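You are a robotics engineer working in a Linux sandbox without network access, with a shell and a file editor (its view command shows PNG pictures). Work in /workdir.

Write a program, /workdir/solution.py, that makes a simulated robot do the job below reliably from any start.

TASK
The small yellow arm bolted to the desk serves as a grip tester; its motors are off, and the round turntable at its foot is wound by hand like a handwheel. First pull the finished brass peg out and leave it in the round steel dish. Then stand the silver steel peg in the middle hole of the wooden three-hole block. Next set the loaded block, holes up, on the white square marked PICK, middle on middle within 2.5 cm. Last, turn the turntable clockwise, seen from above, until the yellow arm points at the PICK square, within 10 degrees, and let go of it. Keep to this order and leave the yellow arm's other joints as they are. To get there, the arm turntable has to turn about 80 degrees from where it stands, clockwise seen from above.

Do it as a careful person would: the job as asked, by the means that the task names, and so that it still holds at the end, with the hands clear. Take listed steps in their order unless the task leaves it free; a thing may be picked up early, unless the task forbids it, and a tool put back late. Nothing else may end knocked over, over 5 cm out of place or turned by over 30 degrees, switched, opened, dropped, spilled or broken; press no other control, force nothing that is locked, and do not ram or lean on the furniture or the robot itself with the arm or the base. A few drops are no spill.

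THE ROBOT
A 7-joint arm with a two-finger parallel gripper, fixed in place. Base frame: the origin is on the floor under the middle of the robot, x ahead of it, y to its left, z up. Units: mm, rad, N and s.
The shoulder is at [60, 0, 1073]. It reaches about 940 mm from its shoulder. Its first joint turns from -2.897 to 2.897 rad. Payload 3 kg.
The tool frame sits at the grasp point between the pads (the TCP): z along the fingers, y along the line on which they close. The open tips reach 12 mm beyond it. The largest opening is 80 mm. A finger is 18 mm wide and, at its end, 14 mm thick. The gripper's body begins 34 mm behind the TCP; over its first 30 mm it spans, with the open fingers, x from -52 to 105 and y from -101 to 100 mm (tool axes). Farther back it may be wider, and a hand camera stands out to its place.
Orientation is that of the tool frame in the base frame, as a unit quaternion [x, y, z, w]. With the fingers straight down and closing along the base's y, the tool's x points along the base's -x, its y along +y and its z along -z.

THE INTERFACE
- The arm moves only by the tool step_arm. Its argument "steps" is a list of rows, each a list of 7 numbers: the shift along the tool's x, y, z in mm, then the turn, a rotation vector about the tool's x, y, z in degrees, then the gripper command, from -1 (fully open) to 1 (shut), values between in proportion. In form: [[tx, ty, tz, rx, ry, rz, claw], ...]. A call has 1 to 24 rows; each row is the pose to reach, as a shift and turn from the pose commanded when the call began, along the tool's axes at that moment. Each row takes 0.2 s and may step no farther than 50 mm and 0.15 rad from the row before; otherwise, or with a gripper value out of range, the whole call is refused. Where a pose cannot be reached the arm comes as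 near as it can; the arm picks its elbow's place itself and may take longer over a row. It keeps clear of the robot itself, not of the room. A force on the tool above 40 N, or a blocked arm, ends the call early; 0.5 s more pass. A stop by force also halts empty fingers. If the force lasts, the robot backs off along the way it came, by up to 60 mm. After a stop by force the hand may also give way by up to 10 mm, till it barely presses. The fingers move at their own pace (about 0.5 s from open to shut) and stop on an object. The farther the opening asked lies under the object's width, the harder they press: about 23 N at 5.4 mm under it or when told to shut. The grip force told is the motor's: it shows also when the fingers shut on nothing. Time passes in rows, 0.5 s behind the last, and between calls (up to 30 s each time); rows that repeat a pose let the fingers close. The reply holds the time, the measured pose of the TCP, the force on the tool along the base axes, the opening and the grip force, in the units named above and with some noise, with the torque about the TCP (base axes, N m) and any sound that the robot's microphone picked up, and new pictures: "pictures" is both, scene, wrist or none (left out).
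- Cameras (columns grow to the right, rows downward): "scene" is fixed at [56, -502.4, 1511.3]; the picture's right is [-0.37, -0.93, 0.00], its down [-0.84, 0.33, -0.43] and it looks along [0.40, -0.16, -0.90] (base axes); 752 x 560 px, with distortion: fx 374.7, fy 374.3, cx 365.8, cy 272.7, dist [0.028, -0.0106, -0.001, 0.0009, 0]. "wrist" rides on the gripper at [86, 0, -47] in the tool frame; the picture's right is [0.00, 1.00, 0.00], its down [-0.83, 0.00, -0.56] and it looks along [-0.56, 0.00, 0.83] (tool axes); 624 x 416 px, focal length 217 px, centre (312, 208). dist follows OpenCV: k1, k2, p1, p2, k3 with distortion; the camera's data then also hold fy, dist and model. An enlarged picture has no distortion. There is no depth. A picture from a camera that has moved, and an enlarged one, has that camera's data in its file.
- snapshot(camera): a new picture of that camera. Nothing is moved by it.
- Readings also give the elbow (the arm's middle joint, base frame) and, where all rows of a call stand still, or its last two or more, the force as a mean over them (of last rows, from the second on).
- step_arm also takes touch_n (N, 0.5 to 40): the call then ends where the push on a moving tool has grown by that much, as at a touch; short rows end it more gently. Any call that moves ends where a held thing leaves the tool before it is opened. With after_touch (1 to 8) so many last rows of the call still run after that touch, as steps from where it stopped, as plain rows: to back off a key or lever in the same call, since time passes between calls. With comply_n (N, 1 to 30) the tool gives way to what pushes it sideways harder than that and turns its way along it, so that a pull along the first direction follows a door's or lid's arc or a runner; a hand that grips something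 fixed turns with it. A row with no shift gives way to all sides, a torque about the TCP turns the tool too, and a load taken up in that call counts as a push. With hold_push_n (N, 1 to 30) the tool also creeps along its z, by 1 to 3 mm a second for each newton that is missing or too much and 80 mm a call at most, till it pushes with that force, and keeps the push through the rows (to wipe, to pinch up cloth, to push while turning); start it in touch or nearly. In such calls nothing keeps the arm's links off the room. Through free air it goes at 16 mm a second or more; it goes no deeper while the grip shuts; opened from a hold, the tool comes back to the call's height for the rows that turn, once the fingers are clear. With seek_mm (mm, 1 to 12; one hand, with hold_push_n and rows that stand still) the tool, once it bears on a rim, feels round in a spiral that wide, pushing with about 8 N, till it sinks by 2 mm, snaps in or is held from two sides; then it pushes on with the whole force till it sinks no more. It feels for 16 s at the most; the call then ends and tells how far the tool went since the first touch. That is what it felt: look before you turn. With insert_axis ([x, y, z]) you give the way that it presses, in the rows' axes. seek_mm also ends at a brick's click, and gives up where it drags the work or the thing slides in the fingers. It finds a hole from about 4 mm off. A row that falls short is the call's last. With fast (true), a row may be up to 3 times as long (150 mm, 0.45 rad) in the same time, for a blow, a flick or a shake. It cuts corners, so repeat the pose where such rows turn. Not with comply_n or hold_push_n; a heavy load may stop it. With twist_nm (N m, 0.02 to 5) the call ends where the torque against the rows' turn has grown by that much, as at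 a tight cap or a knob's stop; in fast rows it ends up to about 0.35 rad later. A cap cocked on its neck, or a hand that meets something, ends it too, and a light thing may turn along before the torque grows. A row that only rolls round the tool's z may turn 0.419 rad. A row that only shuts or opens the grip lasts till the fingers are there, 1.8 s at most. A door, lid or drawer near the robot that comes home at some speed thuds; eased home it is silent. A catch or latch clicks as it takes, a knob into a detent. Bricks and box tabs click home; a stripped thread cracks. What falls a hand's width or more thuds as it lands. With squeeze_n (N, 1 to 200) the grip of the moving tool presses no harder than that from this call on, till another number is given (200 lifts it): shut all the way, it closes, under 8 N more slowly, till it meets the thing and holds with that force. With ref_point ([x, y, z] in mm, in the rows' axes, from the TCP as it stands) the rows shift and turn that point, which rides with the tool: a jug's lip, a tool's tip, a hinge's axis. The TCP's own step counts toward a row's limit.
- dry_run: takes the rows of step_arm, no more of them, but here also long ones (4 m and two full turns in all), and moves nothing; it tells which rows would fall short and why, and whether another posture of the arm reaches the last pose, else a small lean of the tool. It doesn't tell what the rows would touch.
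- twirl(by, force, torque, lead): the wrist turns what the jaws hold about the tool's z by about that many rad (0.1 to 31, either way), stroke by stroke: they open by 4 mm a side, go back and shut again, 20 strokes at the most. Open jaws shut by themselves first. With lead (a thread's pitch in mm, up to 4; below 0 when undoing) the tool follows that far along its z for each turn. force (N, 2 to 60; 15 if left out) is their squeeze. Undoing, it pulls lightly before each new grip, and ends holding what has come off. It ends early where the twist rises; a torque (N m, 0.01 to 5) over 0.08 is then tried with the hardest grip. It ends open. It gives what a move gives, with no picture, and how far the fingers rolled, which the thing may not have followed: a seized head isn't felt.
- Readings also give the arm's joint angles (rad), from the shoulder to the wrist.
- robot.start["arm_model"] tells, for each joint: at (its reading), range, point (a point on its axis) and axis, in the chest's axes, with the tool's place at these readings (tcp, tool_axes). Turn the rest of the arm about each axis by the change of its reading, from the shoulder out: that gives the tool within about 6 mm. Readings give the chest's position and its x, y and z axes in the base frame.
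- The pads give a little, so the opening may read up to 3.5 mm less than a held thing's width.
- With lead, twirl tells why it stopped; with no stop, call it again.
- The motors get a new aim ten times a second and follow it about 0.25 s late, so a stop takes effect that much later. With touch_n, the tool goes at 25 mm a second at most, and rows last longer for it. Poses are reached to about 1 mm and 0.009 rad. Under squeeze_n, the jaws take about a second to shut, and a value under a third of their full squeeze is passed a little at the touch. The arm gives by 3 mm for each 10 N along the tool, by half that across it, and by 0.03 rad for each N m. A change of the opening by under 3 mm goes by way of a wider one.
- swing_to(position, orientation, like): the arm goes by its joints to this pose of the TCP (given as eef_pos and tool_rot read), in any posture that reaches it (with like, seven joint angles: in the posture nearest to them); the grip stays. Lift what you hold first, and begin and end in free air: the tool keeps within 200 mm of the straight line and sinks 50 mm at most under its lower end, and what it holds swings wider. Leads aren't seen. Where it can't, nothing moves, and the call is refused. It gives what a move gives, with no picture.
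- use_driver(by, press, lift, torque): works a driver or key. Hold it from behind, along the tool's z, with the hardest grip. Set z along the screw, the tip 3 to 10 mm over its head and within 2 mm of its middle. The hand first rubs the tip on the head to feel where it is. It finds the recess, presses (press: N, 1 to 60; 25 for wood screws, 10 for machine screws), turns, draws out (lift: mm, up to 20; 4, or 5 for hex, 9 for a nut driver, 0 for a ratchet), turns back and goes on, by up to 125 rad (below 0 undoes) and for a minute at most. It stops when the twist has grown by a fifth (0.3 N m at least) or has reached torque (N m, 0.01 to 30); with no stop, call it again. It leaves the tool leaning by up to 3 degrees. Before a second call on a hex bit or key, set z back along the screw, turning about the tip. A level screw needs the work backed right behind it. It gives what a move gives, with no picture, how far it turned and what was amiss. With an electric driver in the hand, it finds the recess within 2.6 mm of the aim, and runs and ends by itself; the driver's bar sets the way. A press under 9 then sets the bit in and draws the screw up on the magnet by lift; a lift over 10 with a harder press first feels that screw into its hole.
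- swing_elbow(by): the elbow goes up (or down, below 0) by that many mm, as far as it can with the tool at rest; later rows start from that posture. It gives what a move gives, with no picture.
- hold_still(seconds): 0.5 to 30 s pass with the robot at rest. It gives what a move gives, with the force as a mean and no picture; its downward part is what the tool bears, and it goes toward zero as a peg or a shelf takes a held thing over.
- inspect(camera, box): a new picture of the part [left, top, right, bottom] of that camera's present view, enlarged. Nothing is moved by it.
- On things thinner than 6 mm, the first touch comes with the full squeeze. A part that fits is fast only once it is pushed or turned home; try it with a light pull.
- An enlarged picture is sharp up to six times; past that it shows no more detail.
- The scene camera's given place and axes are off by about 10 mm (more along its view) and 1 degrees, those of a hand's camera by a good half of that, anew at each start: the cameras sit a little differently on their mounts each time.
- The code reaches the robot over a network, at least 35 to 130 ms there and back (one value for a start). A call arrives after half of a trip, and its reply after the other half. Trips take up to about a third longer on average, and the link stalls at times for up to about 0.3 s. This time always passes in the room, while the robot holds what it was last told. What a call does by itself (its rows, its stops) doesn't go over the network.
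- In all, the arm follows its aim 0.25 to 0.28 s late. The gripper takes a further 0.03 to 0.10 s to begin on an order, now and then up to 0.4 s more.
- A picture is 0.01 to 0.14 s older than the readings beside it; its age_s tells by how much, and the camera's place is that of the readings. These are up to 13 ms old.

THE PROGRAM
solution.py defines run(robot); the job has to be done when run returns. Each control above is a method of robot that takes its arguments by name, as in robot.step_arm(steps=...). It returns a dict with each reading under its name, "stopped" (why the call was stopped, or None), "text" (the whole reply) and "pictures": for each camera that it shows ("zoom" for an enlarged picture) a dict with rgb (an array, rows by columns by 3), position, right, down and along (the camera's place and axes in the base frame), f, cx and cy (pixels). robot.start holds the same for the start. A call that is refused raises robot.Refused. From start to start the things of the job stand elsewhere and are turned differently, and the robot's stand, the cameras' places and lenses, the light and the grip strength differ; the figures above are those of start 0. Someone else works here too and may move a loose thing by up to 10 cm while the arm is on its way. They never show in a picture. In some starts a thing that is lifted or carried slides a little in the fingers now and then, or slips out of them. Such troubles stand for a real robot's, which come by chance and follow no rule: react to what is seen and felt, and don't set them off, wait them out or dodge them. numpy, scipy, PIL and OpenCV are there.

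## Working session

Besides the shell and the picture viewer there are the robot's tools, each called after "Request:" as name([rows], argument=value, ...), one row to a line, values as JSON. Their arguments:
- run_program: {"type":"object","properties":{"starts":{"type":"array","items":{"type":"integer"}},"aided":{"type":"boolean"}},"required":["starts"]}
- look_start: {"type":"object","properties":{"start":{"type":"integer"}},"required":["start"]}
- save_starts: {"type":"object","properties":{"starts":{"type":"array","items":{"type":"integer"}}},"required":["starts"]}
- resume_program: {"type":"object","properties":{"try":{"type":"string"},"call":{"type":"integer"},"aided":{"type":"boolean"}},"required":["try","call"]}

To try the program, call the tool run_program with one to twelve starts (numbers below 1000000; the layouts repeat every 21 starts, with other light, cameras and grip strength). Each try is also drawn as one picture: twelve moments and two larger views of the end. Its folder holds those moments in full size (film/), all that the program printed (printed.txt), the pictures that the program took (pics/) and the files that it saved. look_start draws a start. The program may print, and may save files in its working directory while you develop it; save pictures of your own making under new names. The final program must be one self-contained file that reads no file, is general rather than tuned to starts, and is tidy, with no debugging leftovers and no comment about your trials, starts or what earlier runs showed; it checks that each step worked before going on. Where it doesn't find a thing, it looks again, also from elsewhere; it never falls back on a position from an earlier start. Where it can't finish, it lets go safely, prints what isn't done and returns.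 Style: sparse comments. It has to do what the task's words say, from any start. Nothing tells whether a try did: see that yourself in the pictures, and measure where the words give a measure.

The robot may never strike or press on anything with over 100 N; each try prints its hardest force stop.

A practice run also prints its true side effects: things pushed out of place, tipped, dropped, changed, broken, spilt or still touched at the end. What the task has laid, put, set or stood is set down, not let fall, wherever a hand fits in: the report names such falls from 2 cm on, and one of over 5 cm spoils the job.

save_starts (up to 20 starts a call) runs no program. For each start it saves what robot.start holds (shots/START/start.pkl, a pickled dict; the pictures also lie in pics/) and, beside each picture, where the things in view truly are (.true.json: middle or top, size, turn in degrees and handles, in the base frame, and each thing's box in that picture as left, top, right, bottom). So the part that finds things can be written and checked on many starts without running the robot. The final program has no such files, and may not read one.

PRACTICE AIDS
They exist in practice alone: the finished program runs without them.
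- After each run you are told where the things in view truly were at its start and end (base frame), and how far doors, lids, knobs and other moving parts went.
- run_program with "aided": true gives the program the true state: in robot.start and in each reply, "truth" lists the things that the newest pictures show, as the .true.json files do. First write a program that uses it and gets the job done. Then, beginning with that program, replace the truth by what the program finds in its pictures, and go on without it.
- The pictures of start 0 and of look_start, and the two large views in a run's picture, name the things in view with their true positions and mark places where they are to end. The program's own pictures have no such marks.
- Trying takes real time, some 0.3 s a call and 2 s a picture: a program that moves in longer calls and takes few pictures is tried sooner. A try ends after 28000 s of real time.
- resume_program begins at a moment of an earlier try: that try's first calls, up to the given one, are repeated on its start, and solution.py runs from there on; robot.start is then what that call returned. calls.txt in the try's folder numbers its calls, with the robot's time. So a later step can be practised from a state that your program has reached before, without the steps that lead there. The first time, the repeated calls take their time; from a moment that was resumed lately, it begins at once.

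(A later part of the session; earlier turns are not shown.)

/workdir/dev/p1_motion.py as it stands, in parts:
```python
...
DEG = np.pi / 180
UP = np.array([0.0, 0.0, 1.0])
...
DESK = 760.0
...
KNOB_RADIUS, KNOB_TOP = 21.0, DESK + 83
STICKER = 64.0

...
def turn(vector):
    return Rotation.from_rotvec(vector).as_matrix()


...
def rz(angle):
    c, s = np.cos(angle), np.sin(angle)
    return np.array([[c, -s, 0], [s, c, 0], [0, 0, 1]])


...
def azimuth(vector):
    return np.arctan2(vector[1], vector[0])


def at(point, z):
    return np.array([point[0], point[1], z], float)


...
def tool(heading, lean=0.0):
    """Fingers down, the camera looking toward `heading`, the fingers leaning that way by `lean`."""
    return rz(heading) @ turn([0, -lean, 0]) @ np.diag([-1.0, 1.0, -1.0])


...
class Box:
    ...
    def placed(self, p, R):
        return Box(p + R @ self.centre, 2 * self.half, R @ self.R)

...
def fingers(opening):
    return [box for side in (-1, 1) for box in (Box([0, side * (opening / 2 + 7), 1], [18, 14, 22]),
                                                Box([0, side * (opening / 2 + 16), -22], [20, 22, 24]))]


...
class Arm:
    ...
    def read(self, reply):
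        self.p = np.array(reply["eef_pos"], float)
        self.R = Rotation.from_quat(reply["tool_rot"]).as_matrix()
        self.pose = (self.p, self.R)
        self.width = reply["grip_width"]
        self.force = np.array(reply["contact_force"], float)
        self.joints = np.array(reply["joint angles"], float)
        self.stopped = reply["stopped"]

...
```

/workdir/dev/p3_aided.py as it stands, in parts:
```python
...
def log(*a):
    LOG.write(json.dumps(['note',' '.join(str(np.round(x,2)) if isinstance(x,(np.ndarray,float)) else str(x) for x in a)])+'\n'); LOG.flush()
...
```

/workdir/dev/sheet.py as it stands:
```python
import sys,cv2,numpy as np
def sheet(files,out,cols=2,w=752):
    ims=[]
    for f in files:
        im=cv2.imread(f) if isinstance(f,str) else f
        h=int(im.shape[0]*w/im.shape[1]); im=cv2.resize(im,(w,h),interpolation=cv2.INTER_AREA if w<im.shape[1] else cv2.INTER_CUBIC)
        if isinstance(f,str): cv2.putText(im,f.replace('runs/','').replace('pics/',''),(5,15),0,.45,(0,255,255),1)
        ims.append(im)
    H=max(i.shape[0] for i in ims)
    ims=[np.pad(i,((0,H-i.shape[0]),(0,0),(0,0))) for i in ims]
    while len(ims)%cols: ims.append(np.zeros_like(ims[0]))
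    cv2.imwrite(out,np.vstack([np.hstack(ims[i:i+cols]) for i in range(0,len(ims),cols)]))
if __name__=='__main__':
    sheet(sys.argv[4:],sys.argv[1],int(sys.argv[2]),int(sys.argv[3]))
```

View /workdir/dev/a.png

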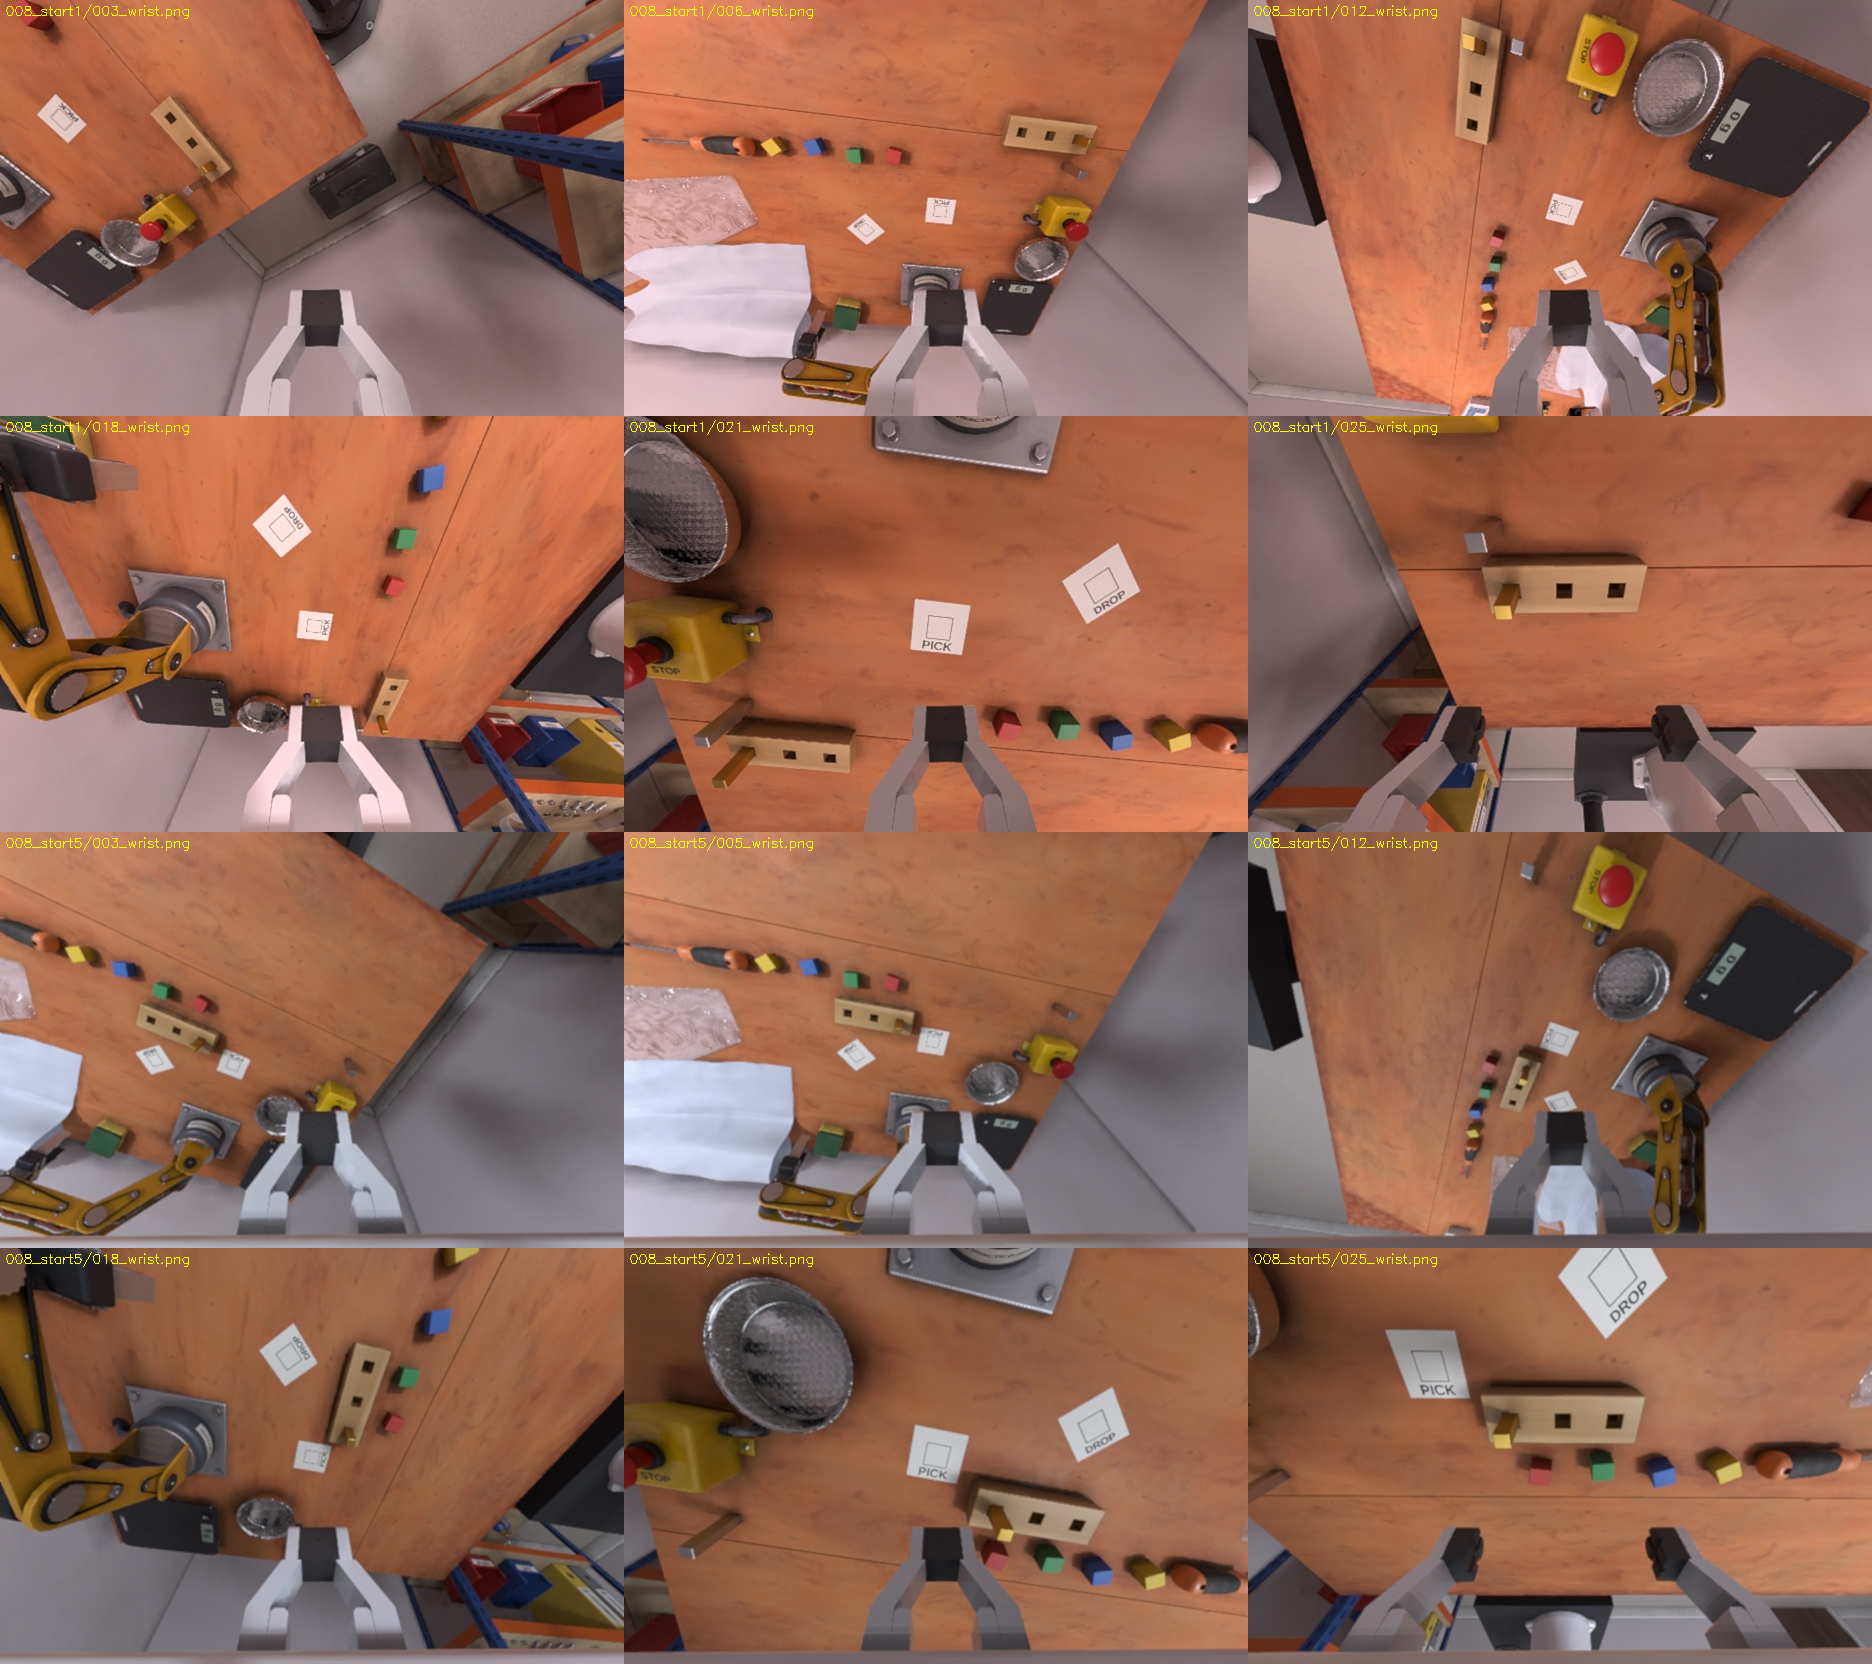

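```bash
cd /workdir && f() { ls runs/008_start$1/pics/*_zoom.png | sed -n 9,17p; }; python3 dev/sheet.py dev/a.png 3 624 $(f 4) $(f 2 | sed -n 4,9p)
```

```text
(no output)
```

View /workdir/dev/a.png

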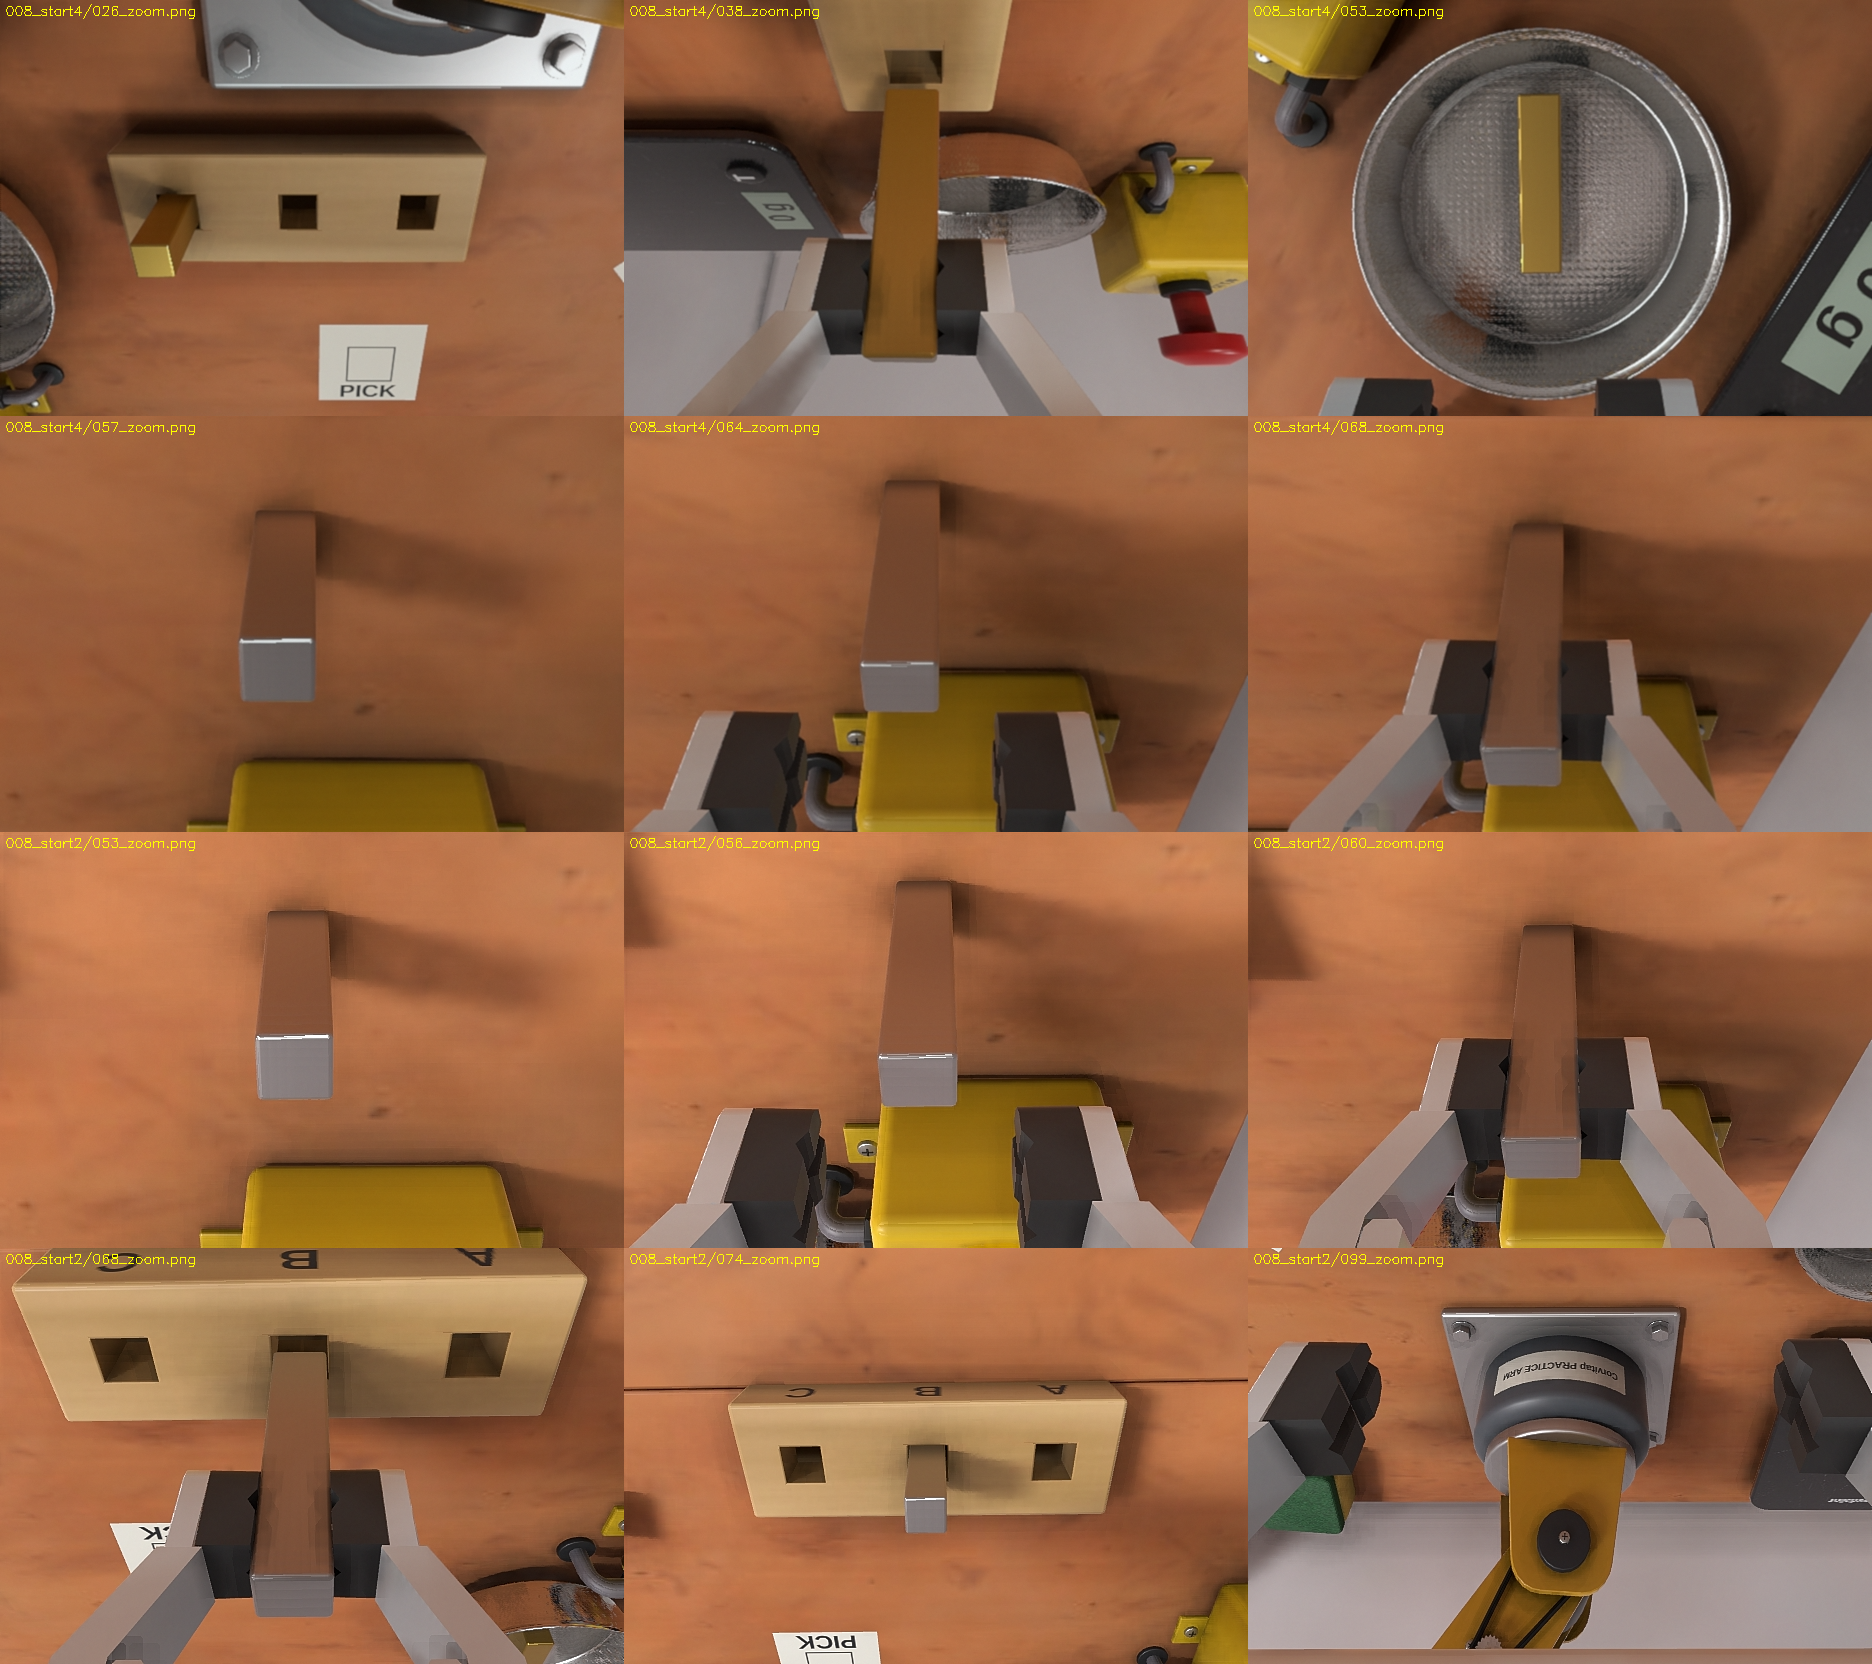

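```bash
cd /workdir && cat > dev/data.py <<'E'
import json,glob,os,cv2,numpy as np
def pic(f):
    c=json.load(open(f[:-4]+'.json')); c={k:(np.array(v) if isinstance(v,list) else v) for k,v in c.items()}
    c['rgb']=cv2.imread(f)[:,:,::-1].copy(); c['file']=f; return c
def load(d):
    """[(call, kind, picture, last reading, truth)] in order"""
    files=[f for f in sorted(glob.glob(d+'/pics/*.png')) if not os.path.basename(f).startswith('000')]
    out=[]; last=None; i=0
    for l in open(d+'/log.jsonl'):
        r=json.loads(l)
        if r[0]=='note': continue
        if 'eef_pos' in r[3]: last=r[3]
        if r[0] in('snapshot','inspect'):
            f=files[i]; i+=1
            out.append(dict(call=r[1],kind=f.split('_')[-1][:-4],file=f,reading=last,truth=r[4]))
    return out
def proj(c,P):
    d=(np.array(P,float)-c['position']); z=d@c['along']; return np.stack([c['cx']+c['f']*(d@c['right'])/z,c['cy']+c['f']*(d@c['down'])/z],-1)
E
cat > dev/t1.py <<'E'
import sys; sys.path.insert(0,'dev')
from data import *
np.set_printoptions(precision=2,suppress=True,linewidth=200)
for d in sorted(glob.glob('runs/008_*')):
    L=load(d); print(d)
    for e in [e for e in L if e['kind']=='wrist'][:7:2]:
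        c=pic(e['file']); im=c['rgb'].astype(float); lg=np.log(im+4)
        a=lg[...,0]-lg[...,1]; b=lg[...,1]-lg[...,2]
        m=(a>.25)&(a<.85)&(b>.15)&(b<.7)&(im[...,0]>50)
        T=e['truth']; u,v=proj(c,T['pick sticker']['top']).astype(int)
        w=np.percentile(im[max(v-6,0):v+6,max(u-6,0):u+6].reshape(-1,3),70,axis=0) if 6<u<618 and 6<v<410 else 0
        print('  ',e['call'],round(m.mean(),2),np.median(im[m],0),'a',np.percentile(a[m],[2,50,98]),'b',np.percentile(b[m],[2,50,98]),'R',np.percentile(im[m][:,0],[2,98]),'white',w,'finger',np.median(im[380:395,255:262].reshape(-1,3),0))
E
python3 dev/t1.py
```

```text
runs/008_start1
   3 0.33 [176.  97.  64.] a [0.26 0.57 0.75] b [0.19 0.39 0.48] R [ 72. 204.] white [228. 201. 195.] finger [212. 189. 193.]
   11 0.49 [185. 105.  72.] a [0.3  0.55 0.66] b [0.24 0.36 0.46] R [ 84. 247.] white [240. 213. 208.] finger [135. 116. 118.]
   19 0.76 [175.  98.  66.] a [0.34 0.56 0.67] b [0.27 0.38 0.5 ] R [ 73. 220.] white [229. 203. 199.] finger [143. 119. 119.]
   27 0.53 [148.  83.  54.] a [0.31 0.57 0.63] b [0.18 0.41 0.5 ] R [ 76. 205.] white [228.  201.1 196.1] finger [197. 163. 166.]
runs/008_start2
   3 0.64 [209. 134.  88.] a [0.34 0.43 0.54] b [0.27 0.39 0.48] R [103. 238.] white [233.1 229.  220. ] finger [150. 148. 149.]
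   11 0.47 [187. 118.  80.] a [0.34 0.44 0.55] b [0.26 0.38 0.47] R [ 87. 235.] white [240. 237. 230.] finger [122. 116. 117.]
   19 0.73 [202. 128.  85.] a [0.3  0.44 0.54] b [0.28 0.39 0.48] R [ 91. 255.] white [254. 253. 244.] finger [152. 131. 129.]
   26 0.54 [138.  85.  60.] a [0.27 0.45 0.68] b [0.16 0.37 0.57] R [ 64. 223.] white 0 finger [173. 165. 165.]
runs/008_start4
   3 0.34 [179. 113.  73.] a [0.32 0.45 0.72] b [0.24 0.42 0.55] R [ 81. 204.] white [221. 217. 205.] finger [152. 145. 145.]
   11 0.49 [183. 116.  78.] a [0.33 0.44 0.54] b [0.26 0.39 0.49] R [ 86. 239.] white [233. 231. 220.] finger [214. 156. 130.]
   19 0.72 [179. 113.  74.] a [0.29 0.44 0.55] b [0.3 0.4 0.5] R [ 81. 219.] white [233. 231. 220.] finger [188. 123.  85.]
   29 0.38 [168. 105.  68.] a [0.26 0.46 0.56] b [0.22 0.43 0.54] R [ 65. 189.] white 0 finger [169. 160. 158.]
runs/008_start5
   3 0.43 [164. 105.  74.] a [0.34 0.43 0.54] b [0.22 0.33 0.43] R [ 76. 198.] white [199. 200. 202.] finger [113. 115. 124.]
   11 0.48 [148.  94.  68.] a [0.35 0.43 0.52] b [0.21 0.32 0.42] R [ 70. 195.] white [189. 190. 193.] finger [68. 64. 68.]
   19 0.7 [150.  96.  67.] a [0.34 0.43 0.52] b [0.22 0.33 0.42] R [ 69. 178.] white [198.  199.1 203. ] finger [80. 76. 80.]
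   26 0.49 [147.  94.  67.] a [0.32 0.42 0.63] b [0.2  0.3  0.49] R [ 63. 188.] white [150. 148. 149.] finger [141. 138. 145.]
runs/008_start7
   3 0.36 [203. 117.  74.] a [0.27 0.53 0.76] b [0.24 0.44 0.56] R [ 73. 238.] white [255. 234. 216.] finger [182. 169. 165.]
   11 0.48 [187. 110.  72.] a [0.36 0.52 0.62] b [0.26 0.41 0.52] R [ 89. 234.] white [244. 225. 210.] finger [93. 80. 76.]
   19 0.73 [193. 112.  72.] a [0.35 0.52 0.61] b [0.27 0.42 0.54] R [ 79. 231.] white [255. 236. 220.] finger [111.  95.  91.]
   26 0.51 [154.  89.  57.] a [0.26 0.51 0.68] b [0.16 0.4  0.62] R [ 65. 204.] white 0 finger [186. 169. 166.]
runs/008_start8
   3 0.39 [170. 107.  72.] a [0.34 0.45 0.55] b [0.27 0.38 0.48] R [ 76. 190.] white [209. 205. 200.] finger [185. 187. 192.]
   11 0.47 [172. 109.  76.] a [0.35 0.44 0.54] b [0.25 0.35 0.45] R [ 81. 224.] white [221.1 219.  214. ] finger [121. 116. 119.]
   19 0.77 [165. 104.  71.] a [0.27 0.44 0.56] b [0.28 0.37 0.5 ] R [ 71. 204.] white [217. 214. 209.] finger [129. 120. 121.]
   26 0.38 [137.  86.  56.] a [0.25 0.46 0.6 ] b [0.18 0.4  0.55] R [ 62. 167.] white 0 finger [150. 143. 146.]
```

```bash
cd /workdir && cat > dev/t2.py <<'E'
import sys; sys.path.insert(0,'dev')
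from data import *
from sheet import sheet
ims=[]
for d in ['runs/008_start1','runs/008_start5']:
    L=load(d); Z=[e for e in L if e['kind']=='zoom']
    for i in (0,1,4,6,7):
        e=Z[i]; c=pic(e['file']); K=np.array(e['truth']['pick sticker']['top'])
        if i==1:
            tt=np.array(e['truth']['arm turntable']['centre']); K=np.array([tt[0]+230*np.cos(np.radians(217)),tt[1]+230*np.sin(np.radians(217)),760])
        g=np.stack(np.meshgrid(-np.arange(-50,50,.25),np.arange(-50,50,.25)),-1)[...,::-1]*[-1,1]
        P=np.concatenate([g,np.zeros(g.shape[:2]+(1,))],-1)+K
        uv=proj(c,P).astype(np.float32)-.5
        im=cv2.remap(c['rgb'][:,:,::-1].copy(),uv[...,0],uv[...,1],cv2.INTER_LINEAR); cv2.drawMarker(im,(200,200),(255,0,0)); ims.append(im)
sheet(ims,'dev/a.png',5,400)
# zoom vs full picture consistency
for d in ['runs/008_start1','runs/008_start2']:
  L=load(d)
  for j,e in enumerate(L[:14]):
    if e['kind']=='wrist' and L[j+1]['kind']=='zoom':
        a=pic(e['file']); z=pic(L[j+1]['file']); k=z['f']/a['f']
        u,v=np.meshgrid(np.arange(624)+.5,np.arange(416)+.5)
        w=cv2.remap(a['rgb'],((u-z['cx'])/k+a['cx']-.5).astype(np.float32),((v-z['cy'])/k+a['cy']-.5).astype(np.float32),cv2.INTER_CUBIC)
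        M=np.eye(2,3,dtype=np.float32); _,M=cv2.findTransformECC(cv2.GaussianBlur(z['rgb'][...,1],(0,0),k*.8).astype(np.float32),w[...,1].astype(np.float32),M,cv2.MOTION_TRANSLATION)
        print(round(k,2),M[:,2]/k,z['cx'],z['cy'],z['position']-a['position'])
E
python3 dev/t2.py
```

```text
5.94 [0.00820923 0.03106413] 303.1 202.1 [0.  0.2 0. ]
5.94 [-0.01108495 -0.11233813] 303.1 208.0 [-0.1 -0.1 -0.1]
5.94 [-0.111086    0.02200156] 320.9 208.0 [ 0.   0.2 -0.1]
4.16 [-0.02763053  0.03552943] 316.2 208.0 [ 0.1 -0.1  0. ]
2.25 [0.0944584  0.01186029] 313.1 293.6 [ 0.1 -0.1  0. ]
5.94 [0.20249966 0.04432704] 320.9 213.9 [ 0.1 -0.3  0.1]
5.94 [-0.1406551  -0.03511194] 320.9 213.9 [-0.1  0.   0. ]
5.94 [-0.10309964 -0.0574972 ] 315.0 219.9 [-0.2  0.   0.1]
4.19 [ 0.04300057 -0.26743433] 318.3 201.7 [-0.1  0.   0.1]
2.25 [-0.2129521  0.5047889] 321.0 287.8 [-0.2  0.  -0.4]
```

View /workdir/dev/a.png

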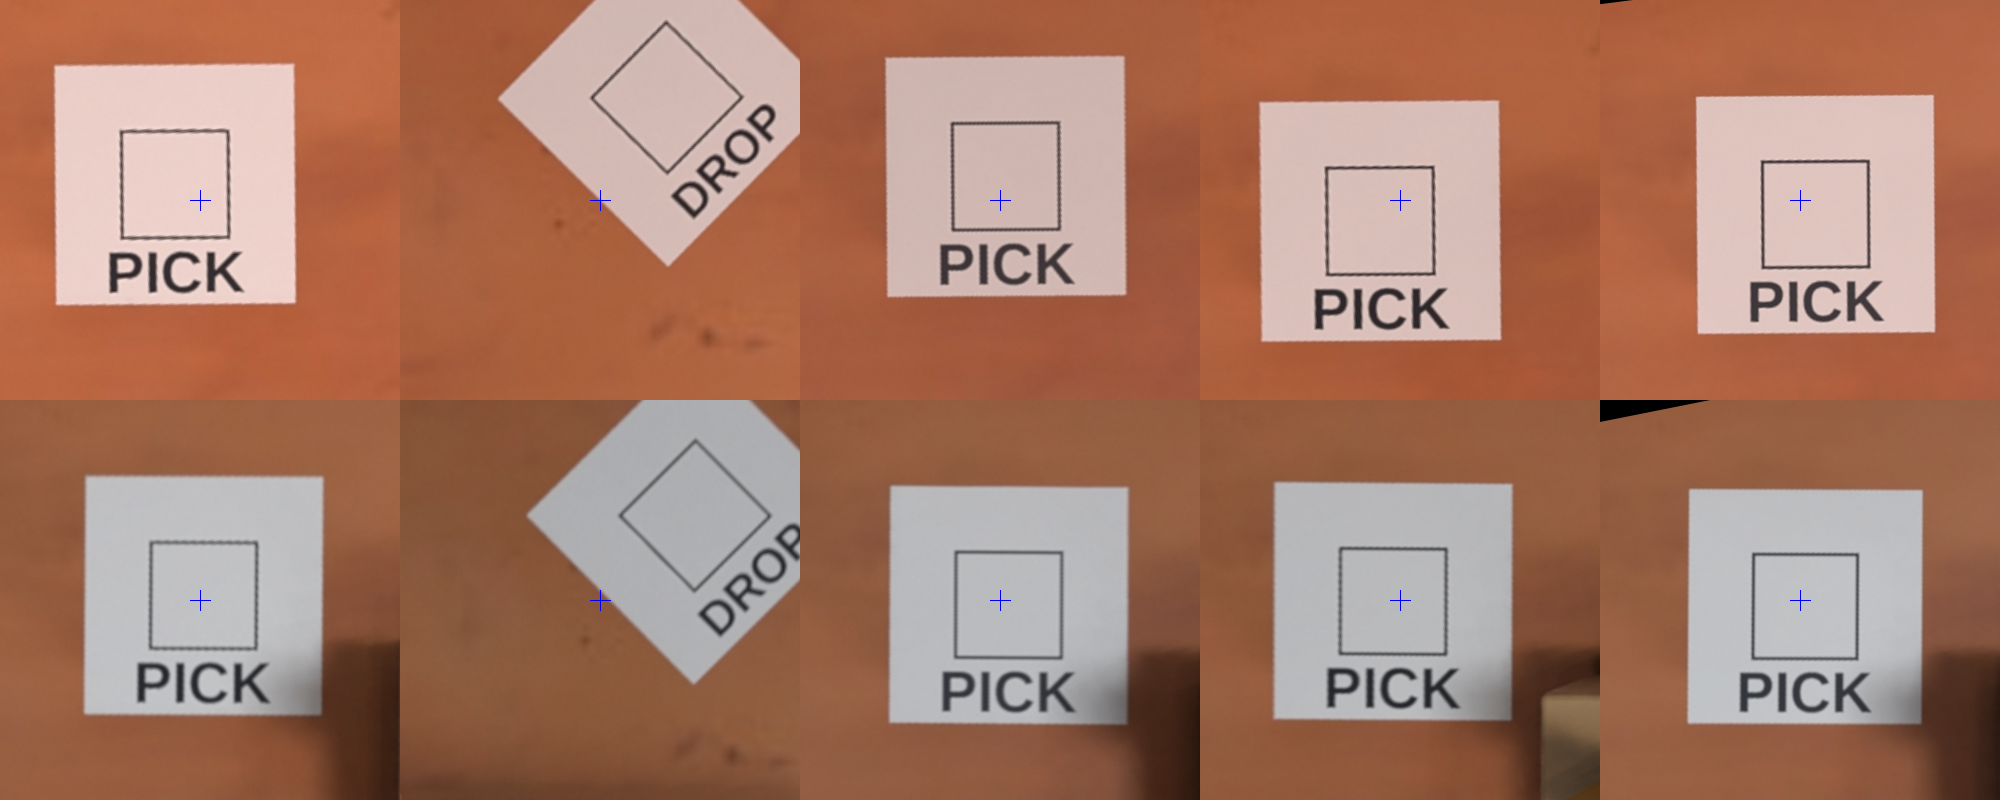

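```bash
cd /workdir && sed -i 's/^STICKER = 64.0/STICKER = 60.0/' dev/p1_motion.py && cat > dev/p2_core.py <<'E'


# ---------------------------------------------------------------- pictures

CAMERA, CAMERA_TILT = np.array([86.0, 0.0, -47.0]), 34.2 * DEG

# Hues as log(red / green) and log(green / blue) after white balance, and their spreads.
HUES = {"desk": (0.43, 0.35, 0.13, 0.14), "grey": (0.0, 0.0, 0.14, 0.14), "wood": (0.2, 0.38, 0.085, 0.17),
        "brass": (0.25, 0.95, 0.2, 0.3), "yellow": (0.3, 1.9, 0.25, 0.7), "red": (1.3, 0.0, 0.45, 0.4)}


def looking_at(point, heading, distance, slant):
    """The tool pose whose camera looks at the point, `slant` off the vertical."""
    R = tool(heading, slant - CAMERA_TILT)
    return point - R @ (CAMERA + distance * np.array([-np.sin(CAMERA_TILT), 0, np.cos(CAMERA_TILT)])), R


class Lens:
    """What is learnt about the hand camera: how it sits on its mount, and how it shows the desk."""

    def __init__(self):
        self.mount = np.zeros(6)
        self.desk = np.log([180.0, 115.0, 80.0])

    def balance(self, views):
        logs = np.vstack([view.logs.reshape(-1, 3) for view in views])
        red, blue = logs[:, 0] - logs[:, 1], logs[:, 1] - logs[:, 2]
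        orange = (red > 0.22) & (red < 0.85) & (blue > 0.12) & (blue < 0.75) & (logs[:, 0] > 4) & (logs[:, 0] < 5.53)
        if orange.mean() > 0.02:
            self.desk = np.median(logs[orange, 1]) + np.array([np.median(red[orange]), 0, -np.median(blue[orange])])
        for view in views:
            view.maps = {}


class View:
    def __init__(self, picture, lens, in_front=()):
        self.lens = lens
        self.logs = np.log(np.asarray(picture["rgb"], np.float32) + 4)
        self.told = np.array(picture["position"], float), np.array([picture[k] for k in ("right", "down", "along")], float)
        self.f, self.middle = picture["f"], np.array([picture["cx"], picture["cy"]]) - 0.5
        self.maps = {}
        self.open = np.ones(self.logs.shape[:2], np.float32)
        for box in in_front:
            cv2.fillConvexPoly(self.open, cv2.convexHull(self.project(box.corners()).astype(np.int32)), 0)

    def place(self):
        position, axes = self.told
        return position + self.lens.mount[:3] @ axes, turn(self.lens.mount[3:]) @ axes

    def project(self, points):
        position, axes = self.place()
        q = (points - position) @ axes.T
        return self.middle + self.f * q[..., :2] / np.maximum(q[..., 2:], 1.0)

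    def map(self, kind):
        """How well each pixel answers to a kind of surface, from 0 to 1."""
        if kind not in self.maps:
            logs = self.logs - self.lens.desk
            if kind.startswith("not "):
                fits = 1 - self.map(kind[4:])
            elif kind == "dark":
                fits = np.clip(-2.5 * logs[..., 1] - 0.25, 0, 1)
            elif kind == "steel":
                fits = self.map("grey") * np.clip(3 * logs[..., 1] + 2.2, 0, 1)
            elif kind == "white":
                fits = self.map("grey") * np.clip(4 * logs[..., 1], 0, 1)
            else:
                red, blue, red_spread, blue_spread = HUES[kind]
                off = (((logs[..., 0] - logs[..., 1] + HUES["desk"][0] - red) / red_spread) ** 2 +
                       ((logs[..., 1] - logs[..., 2] + HUES["desk"][1] - blue) / blue_spread) ** 2)
                fits = 1 / (1 + (off / 2) ** 3)
            self.maps[kind] = fits.astype(np.float32)
        return self.maps[kind]


def sample(image, pixels):
    flat = np.clip(pixels, -9, 9999).reshape(-1, 2).astype(np.float32)
    rows = np.resize(flat, (len(flat) // 1024 + 1, 1024, 2))
    values = cv2.remap(image, rows, None, cv2.INTER_LINEAR).reshape(-1, *image.shape[2:])
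    return values[:len(flat)].reshape(pixels.shape[:-1] + image.shape[2:])


def share(views, kind, points):
    """For each point, the summed answers to `kind` and the number of views that show it."""
    total = seen = np.zeros(points.shape[:-1])
    for view in views:
        pixels = view.project(points)
        shown = sample(view.open, pixels) > 0.99
        total, seen = total + shown * sample(view.map(kind), pixels), seen + shown
    return total, seen


def grid(centre, half_x, half_y, spacing, z=0.0):
    x, y = (np.linspace(-h, h, int(round(2 * h / spacing)) + 1) for h in (half_x, half_y))
    return np.stack(np.meshgrid(x + centre[0], y + centre[1], [z]), -1)[:, :, 0]


def patch(half_x, half_y, spacing, z):
    return grid((0, 0), half_x, half_y, spacing, z).reshape(-1, 3)


def frame(half_x, half_y, spacing, z):
    points = patch(half_x, half_y, spacing, z)
    return points[(np.abs(points[:, :2]) > [half_x - 0.1, half_y - 0.1]).any(1)]


def likeness(views, looks, places, yaw):
    """How well a thing's coloured parts, given as (kind, points), are borne out at these places."""
    score = np.ones(len(places))
    for kind, points in looks:
        total, seen = share(views, kind, places[:, None] + points @ rz(yaw).T)
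        score *= total.sum(1) / np.maximum(seen.sum(1), 0.6 * len(points))
    return score


def search(views, looks, centre, span, spacing, yaws=(0.0,), count=1):
    """The likeliest places on the level of `centre`, as (score, place, yaw)."""
    kind, points = looks[0]
    places = grid(centre, span, span, spacing, centre[2]).reshape(-1, 3)
    total, seen = share(views, kind, places + points[:, 2].mean() * UP)
    width = int(np.sqrt(len(places)) + 0.5)
    blur = np.sort(np.ptp(points[:, :2], axis=0))[0] / spacing / 4
    rough = ndimage.gaussian_filter((total / np.maximum(seen, 1)).reshape(width, width), blur).ravel()
    places = places[rough > 0.25]
    if len(places) > 2500:
        places = places[np.argsort(-likeness(views, looks[:2], places, 0.0))[:2500]]
    scores = np.array([likeness(views, looks, places, yaw) for yaw in yaws]).reshape(len(yaws), -1)
    found = []
    while len(found) < count and scores.size and scores.max() > 0.02:
        i, j = np.unravel_index(scores.argmax(), scores.shape)
        found.append((scores[i, j], places[j], yaws[i]))
        scores[:, np.linalg.norm(places - places[j], axis=1) < 40] = 0
    return found


def outline(corners, normal=UP, other=None, piece=5.0):
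    """Short pieces of edge along a path, each as its ends and the normals of the faces that meet in it."""
    pieces = []
    for a, b in zip(corners, corners[1:]):
        length = np.linalg.norm(b - a)
        trim = min(1.5 / length, 0.1)
        marks = a + np.linspace(trim, 1 - trim, max(int(length / piece), 1) + 1)[:, None] * (b - a)
        pieces += [[start, end, normal, normal if other is None else other] for start, end in zip(marks, marks[1:])]
    return np.array(pieces)


def square(centre, side, piece=5.0):
    return outline(centre + side / 2 * np.array([[1, 1, 0], [-1, 1, 0], [-1, -1, 0], [1, -1, 0], [1, 1, 0]]), piece=piece)


def box_edges(size, piece=5.0):
    axes, pieces = np.eye(3), []
    for k, i, j in itertools.product(range(3), (-1, 1), (-1, 1)):
        first, second = i * axes[k - 1], j * axes[k - 2]
        pieces.append(outline([(first + second + s * axes[k]) * size / 2 for s in (-1, 1)], first, second, piece))
    return np.vstack(pieces)


def trace(view, edges, pose, reach):
    """Looks across each visible piece of edge for the sharpest step, `reach` mm to both sides."""
    p, R = pose
    ends = edges[:, :2] @ R.T + p
    sight = view.place()[0] - ends.mean(1)
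    distance = np.linalg.norm(sight, axis=1)
    a, b = view.project(ends).transpose(1, 0, 2)
    length = np.linalg.norm(b - a, axis=1)
    across = (b - a)[:, ::-1] * [1, -1] / np.maximum(length, 1e-6)[:, None]
    scale = view.f / -(sight @ view.place()[1][2]).clip(None, -1)
    half = int(np.clip(np.median(scale) * reach, 2, 60)) + 2
    steps = np.arange(-half, half + 0.1, 0.5)
    along = a[:, None] + np.linspace(0, 1, 9)[:, None] * (b - a)[:, None]
    pixels = along[:, None] + steps[:, None, None] * across[:, None, None]
    facing = np.einsum("nkd,nd->nk", edges[:, 2:] @ R.T, sight).max(1) > 0.04 * distance
    shown = facing & (length > 1.5) & (sample(view.open, pixels[:, ::len(steps) // 2]).min((1, 2)) > 0.99)
    profile = sample(view.logs, pixels[shown]).mean(2)
    slope = np.linalg.norm(ndimage.gaussian_filter1d(profile, 2.0, axis=1, order=1, mode="nearest"), axis=2) * 2
    peak = (slope[:, 1:-1] >= slope[:, :-2]) & (slope[:, 1:-1] >= slope[:, 2:])
    best = (peak * np.sqrt(slope[:, 1:-1]) * np.exp(-(steps[1:-1] / half) ** 2)).argmax(1) + 1
    left, top, right = (slope[np.arange(len(best)), best + k] for k in (-1, 0, 1))
    shift = steps[best] + 0.25 * np.clip((right - left) / np.maximum(2 * top - left - right, 1e-9), -1, 1)
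    across = across[shown]
    return dict(view=view, middle=edges[shown, :2].mean(1), across=across, weight=np.clip(top / 0.025 - 0.3, 0, 1),
                level=((a + b)[shown] / 2 * across).sum(1) + shift, unit=np.maximum(0.4 * scale[shown], 0.7))


def fit(views, edges, pose, freedom, reaches=(5, 3, 1.5, 1.5)):
    """Draws a thing's edges onto the pictures. `freedom` is how far it may shift and turn in its own axes.

    Returns the pose and the share of the visible edges that the pictures bear out."""
    freedom = np.array(freedom, float)
    free = freedom > 0

    def moved(values):
        change = np.zeros(6)
        change[free] = values * freedom[free]
        return pose[0] + pose[1] @ change[:3], pose[1] @ turn(change[3:])

    def misses(values):
        p, R = moved(values)
        return np.concatenate([((t["view"].project(t["middle"] @ R.T + p) * t["across"]).sum(1) - t["level"]) / t["unit"]
                               for t in traces])

    values = np.zeros(free.sum())
    for reach in reaches:
        traces = [trace(view, edges, moved(values), reach) for view in views]
        weight = np.concatenate([t["weight"] for t in traces])
        if len(weight) < 6:
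            return pose, 0.0
        values = least_squares(lambda v: np.r_[weight * np.arcsinh(misses(v) * 3 / reach), v], values,
                               loss="cauchy", f_scale=1.5, max_nfev=25).x
    return moved(values), float(np.mean(weight * (np.abs(misses(values)) < 1.6)))


def read_word(view, pose, words=("PICK", "DROP")):
    """Which word stands at one of the sticker's four sides."""
    best = (0.45, None)
    for quarter in range(4):
        strip = grid((0, -22), 24, 6.5, 0.25)[::-1] @ (pose[1] @ rz(quarter * np.pi / 2)).T + pose[0]
        grey = sample(view.logs, view.project(strip))[..., 1]
        ink = (ndimage.grey_closing(grey, 21) - grey > 0.45).astype(np.uint8)
        if ink.mean() < 0.05:
            continue
        for word in words:
            written = cv2.putText(np.zeros((100, 300), np.uint8), word, (10, 80), cv2.FONT_HERSHEY_SIMPLEX, 2.5, 1, 9)
            small = []
            for image in (ink, written):
                x, y, w, h = cv2.boundingRect(cv2.morphologyEx(image, cv2.MORPH_OPEN, np.ones((3, 3))))
                crop = image[y:y + h + 1, x:x + w + 1].astype(np.float32)
                small.append(cv2.GaussianBlur(cv2.resize(crop, (64, 20)), (0, 0), 1.5).ravel())
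            best = max(best, (np.corrcoef(*small)[0, 1], word), key=lambda pair: pair[0])
    return best[1]


def calibrate(lens, sightings):
    """Sets the camera's mount so that all pictures of one sticker agree. Returns its middle and the miss in mm."""
    corners = patch(STICKER / 2, STICKER / 2, STICKER, 0)
    yaw = azimuth(sightings[0][1][1][:, 0])
    seen = []
    for view, (p, R) in sightings:
        quarters = round((yaw - azimuth(R[:, 0])) / (np.pi / 2))
        seen.append((view, view.project(corners @ (R @ rz(quarters * np.pi / 2)).T + p), np.linalg.norm(p - view.place()[0])))

    def misses(values):
        lens.mount = values[:6] * [1, 1, 1, DEG, DEG, DEG]
        points = at(values[6:], DESK + 0.2) + values[9] * corners @ rz(values[8]).T
        off = [(view.project(points) - pixels).ravel() * distance / view.f for view, pixels, distance in seen]
        return np.r_[np.concatenate(off), 0.15 * values[:6] / [6, 6, 6, 0.7, 0.7, 0.7], 30 * (values[9] - 1)]

    start = np.r_[np.zeros(6), sightings[0][1][0][:2], yaw, 1]
    values = least_squares(misses, least_squares(misses, start).x, loss="soft_l1", f_scale=0.3).x
    return at(values[6:], DESK), float(np.sqrt(np.mean(misses(values)[:-7] ** 2)))
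E
cat > dev/h.py <<'E'
import sys,time; sys.path.insert(0,'dev')
from data import *
from sheet import sheet
import os
for part in os.environ.get('PARTS','p1_motion p2_core').split(): exec(open(f'dev/{part}.py').read())
np.set_printoptions(precision=2,suppress=True,linewidth=200)
def pose_of(e): r=e['reading']; return np.array(r['eef_pos']),Rotation.from_quat(r['tool_rot']).as_matrix()
def mk(e,lens,m=3):
    bx=[Box(b.centre,2*b.half+2*m).placed(*pose_of(e)) for b in fingers(e['reading']['grip_width'])]
    return View(pic(e['file']),lens,bx)
def tr(e,n):
    t=e['truth'][n]; return np.array(t.get('centre',t.get('top')),float),t.get('yaw',0)*DEG
def draw(view,edges,pose,im=None,col=(0,255,0)):
    if im is None: im=np.ascontiguousarray((np.exp(view.logs)-4).clip(0,255).astype(np.uint8)[...,::-1]); im[view.open<.5]//=2
    p,R=pose; ends=edges[:,:2]@R.T+p; s=view.place()[0]-ends.mean(1); f=np.einsum('nkd,nd->nk',edges[:,2:]@R.T,s).max(1)>0
    for a,b in view.project(ends[f]): cv2.line(im,tuple((a*16).clip(-9e4,9e4).astype(int)),tuple(((a*.4+b*.6)*16).clip(-9e4,9e4).astype(int)),col,1,cv2.LINE_AA,4)
    return im
def prep(d,verbose=False):
    L=load(d); lens=Lens(); W=[e for e in L if e['kind']=='wrist']
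    views=[mk(e,lens,6) for e in W[:5]]; lens.balance(views); S=[]
    for e,v in zip(W[1:5],views[1:]):
        z=mk(L[L.index(e)+1],lens,6); K=tr(e,'pick sticker')[0]
        f=search([z],[('white',patch(25,25,10,0)),('not white',frame(35,35,10,0))],K,20,2,np.arange(0,90,5)*DEG)
        pose,sup=fit([z],square(np.zeros(3),STICKER),(f[0][1],rz(f[0][2])),(10,10,20,.1,.1,.2))
        if verbose: print('   ',round(f[0][0],2),pose[0]-K,round(sup,2),read_word(z,pose))
        S.append((z,pose))
    K2,miss=calibrate(lens,S)
    if verbose: print(d,K2-K,round(miss,3),lens.mount[:3],lens.mount[3:]/DEG)
    return L,lens,views
E
cat > dev/t3.py <<'E'
exec(open('dev/h.py').read())
for d in sorted(glob.glob('runs/008_*')):
    t=time.time(); L,lens,views=prep(d,True)
    e=[e for e in L if e['kind']=='zoom'][1]; z=mk(e,lens); tt=tr(e,'arm turntable')[0]
    f=search([z],[('white',patch(25,25,10,0)),('not white',frame(35,35,10,0))],at(tt,760)+rz(217*DEG)@[230,0,0],40,2,np.arange(0,90,5)*DEG)
    pose,sup=fit([z],square(np.zeros(3),STICKER),(f[0][1],rz(f[0][2])),(10,10,0,0,0,.2)); print('  drop',pose[0]-tt,sup,read_word(z,pose),time.time()-t)
E
python3 dev/t3.py
```

```text
    1.0 [3.83 6.31 0.33] 1.0 PICK
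    1.0 [ 6.08 -1.55 -0.34] 1.0 PICK
    1.0 [ -5.29  16.68 -18.65] 0.88 None
    0.99 [-4.26 -3.93 -1.99] 1.0 PICK
runs/008_start1 [0.49 1.25 0.  ] 0.693 [-4.46 -5.12 -4.4 ] [ 0.2   0.01 -0.32]
  drop [-161.88 -161.2   -92.  ] 1.0 DROP 1.3668653964996338
    1.0 [-0.49 -1.74 -0.79] 1.0 PICK
    1.0 [-1.7  -1.01 -0.92] 1.0 PICK
    0.98 [ 0.64 -0.98 -1.87] 1.0 PICK
    1.0 [-0.23  2.43 -2.08] 1.0 PICK
runs/008_start2 [-0.64 -1.19  0.  ] 0.141 [ 6.76  2.73 -2.11] [-0.24  0.76 -0.61]
  drop [-163.51 -164.39  -92.  ] 1.0 DROP 1.286332368850708
    1.0 [-1.76 -4.49  0.11] 1.0 PICK
    1.0 [-6.58 -1.62 -0.04] 1.0 PICK
    1.0 [ 3.08  1.14 -0.11] 1.0 PICK
    1.0 [-4.02  5.85 -0.85] 1.0 PICK
runs/008_start4 [-1.99  0.08  0.  ] 0.097 [ 7.66 -1.44 -1.95] [ 0.25  0.37 -0.19]
  drop [-165.74 -162.46  -92.  ] 1.0 DROP 1.2154710292816162
    1.0 [ 2.41 -0.56 -2.25] 1.0 PICK
    1.0 [-0.55 -3.61 -2.88] 1.0 PICK
    1.0 [-0.63  3.81 -3.16] 1.0 PICK
    1.0 [-3.44 -1.62 -5.36] 1.0 PICK
runs/008_start5 [-0.76  0.07  0.  ] 0.103 [-3.88 -0.11 -8.08] [-0.18 -0.65 -0.1 ]
  drop [-164.39 -162.72  -92.  ] 1.0 DROP 1.1921212673187256
    1.0 [-0.1  -2.37 -4.26] 1.0 PICK
    0.99 [  4.23  -9.6  -19.93] 0.9 None
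    1.0 [ 1.01 -1.05 -4.77] 1.0 PICK
    1.0 [-0.07  0.12 -5.13] 1.0 PICK
runs/008_start7 [ 0.35 -1.82  0.  ] 0.701 [ 3.69  0.98 -4.63] [ 0.19  0.41 -0.75]
  drop [-165.4  -165.44  -92.  ] 1.0 DROP 1.1577870845794678
    1.0 [-9.62 -1.61  0.56] 1.0 PICK
    0.98 [-5.29  9.61  0.36] 1.0 PICK
    0.99 [ 2.75 -6.96  0.44] 1.0 PICK
    1.0 [5.63 4.46 2.09] 1.0 PICK
runs/008_start8 [-0.51  1.61  0.  ] 0.062 [1.92 2.61 3.4 ] [ 0.69 -0.03  0.19]
  drop [-163.1 -160.1  -92. ] 1.0 DROP 1.0854835510253906
```

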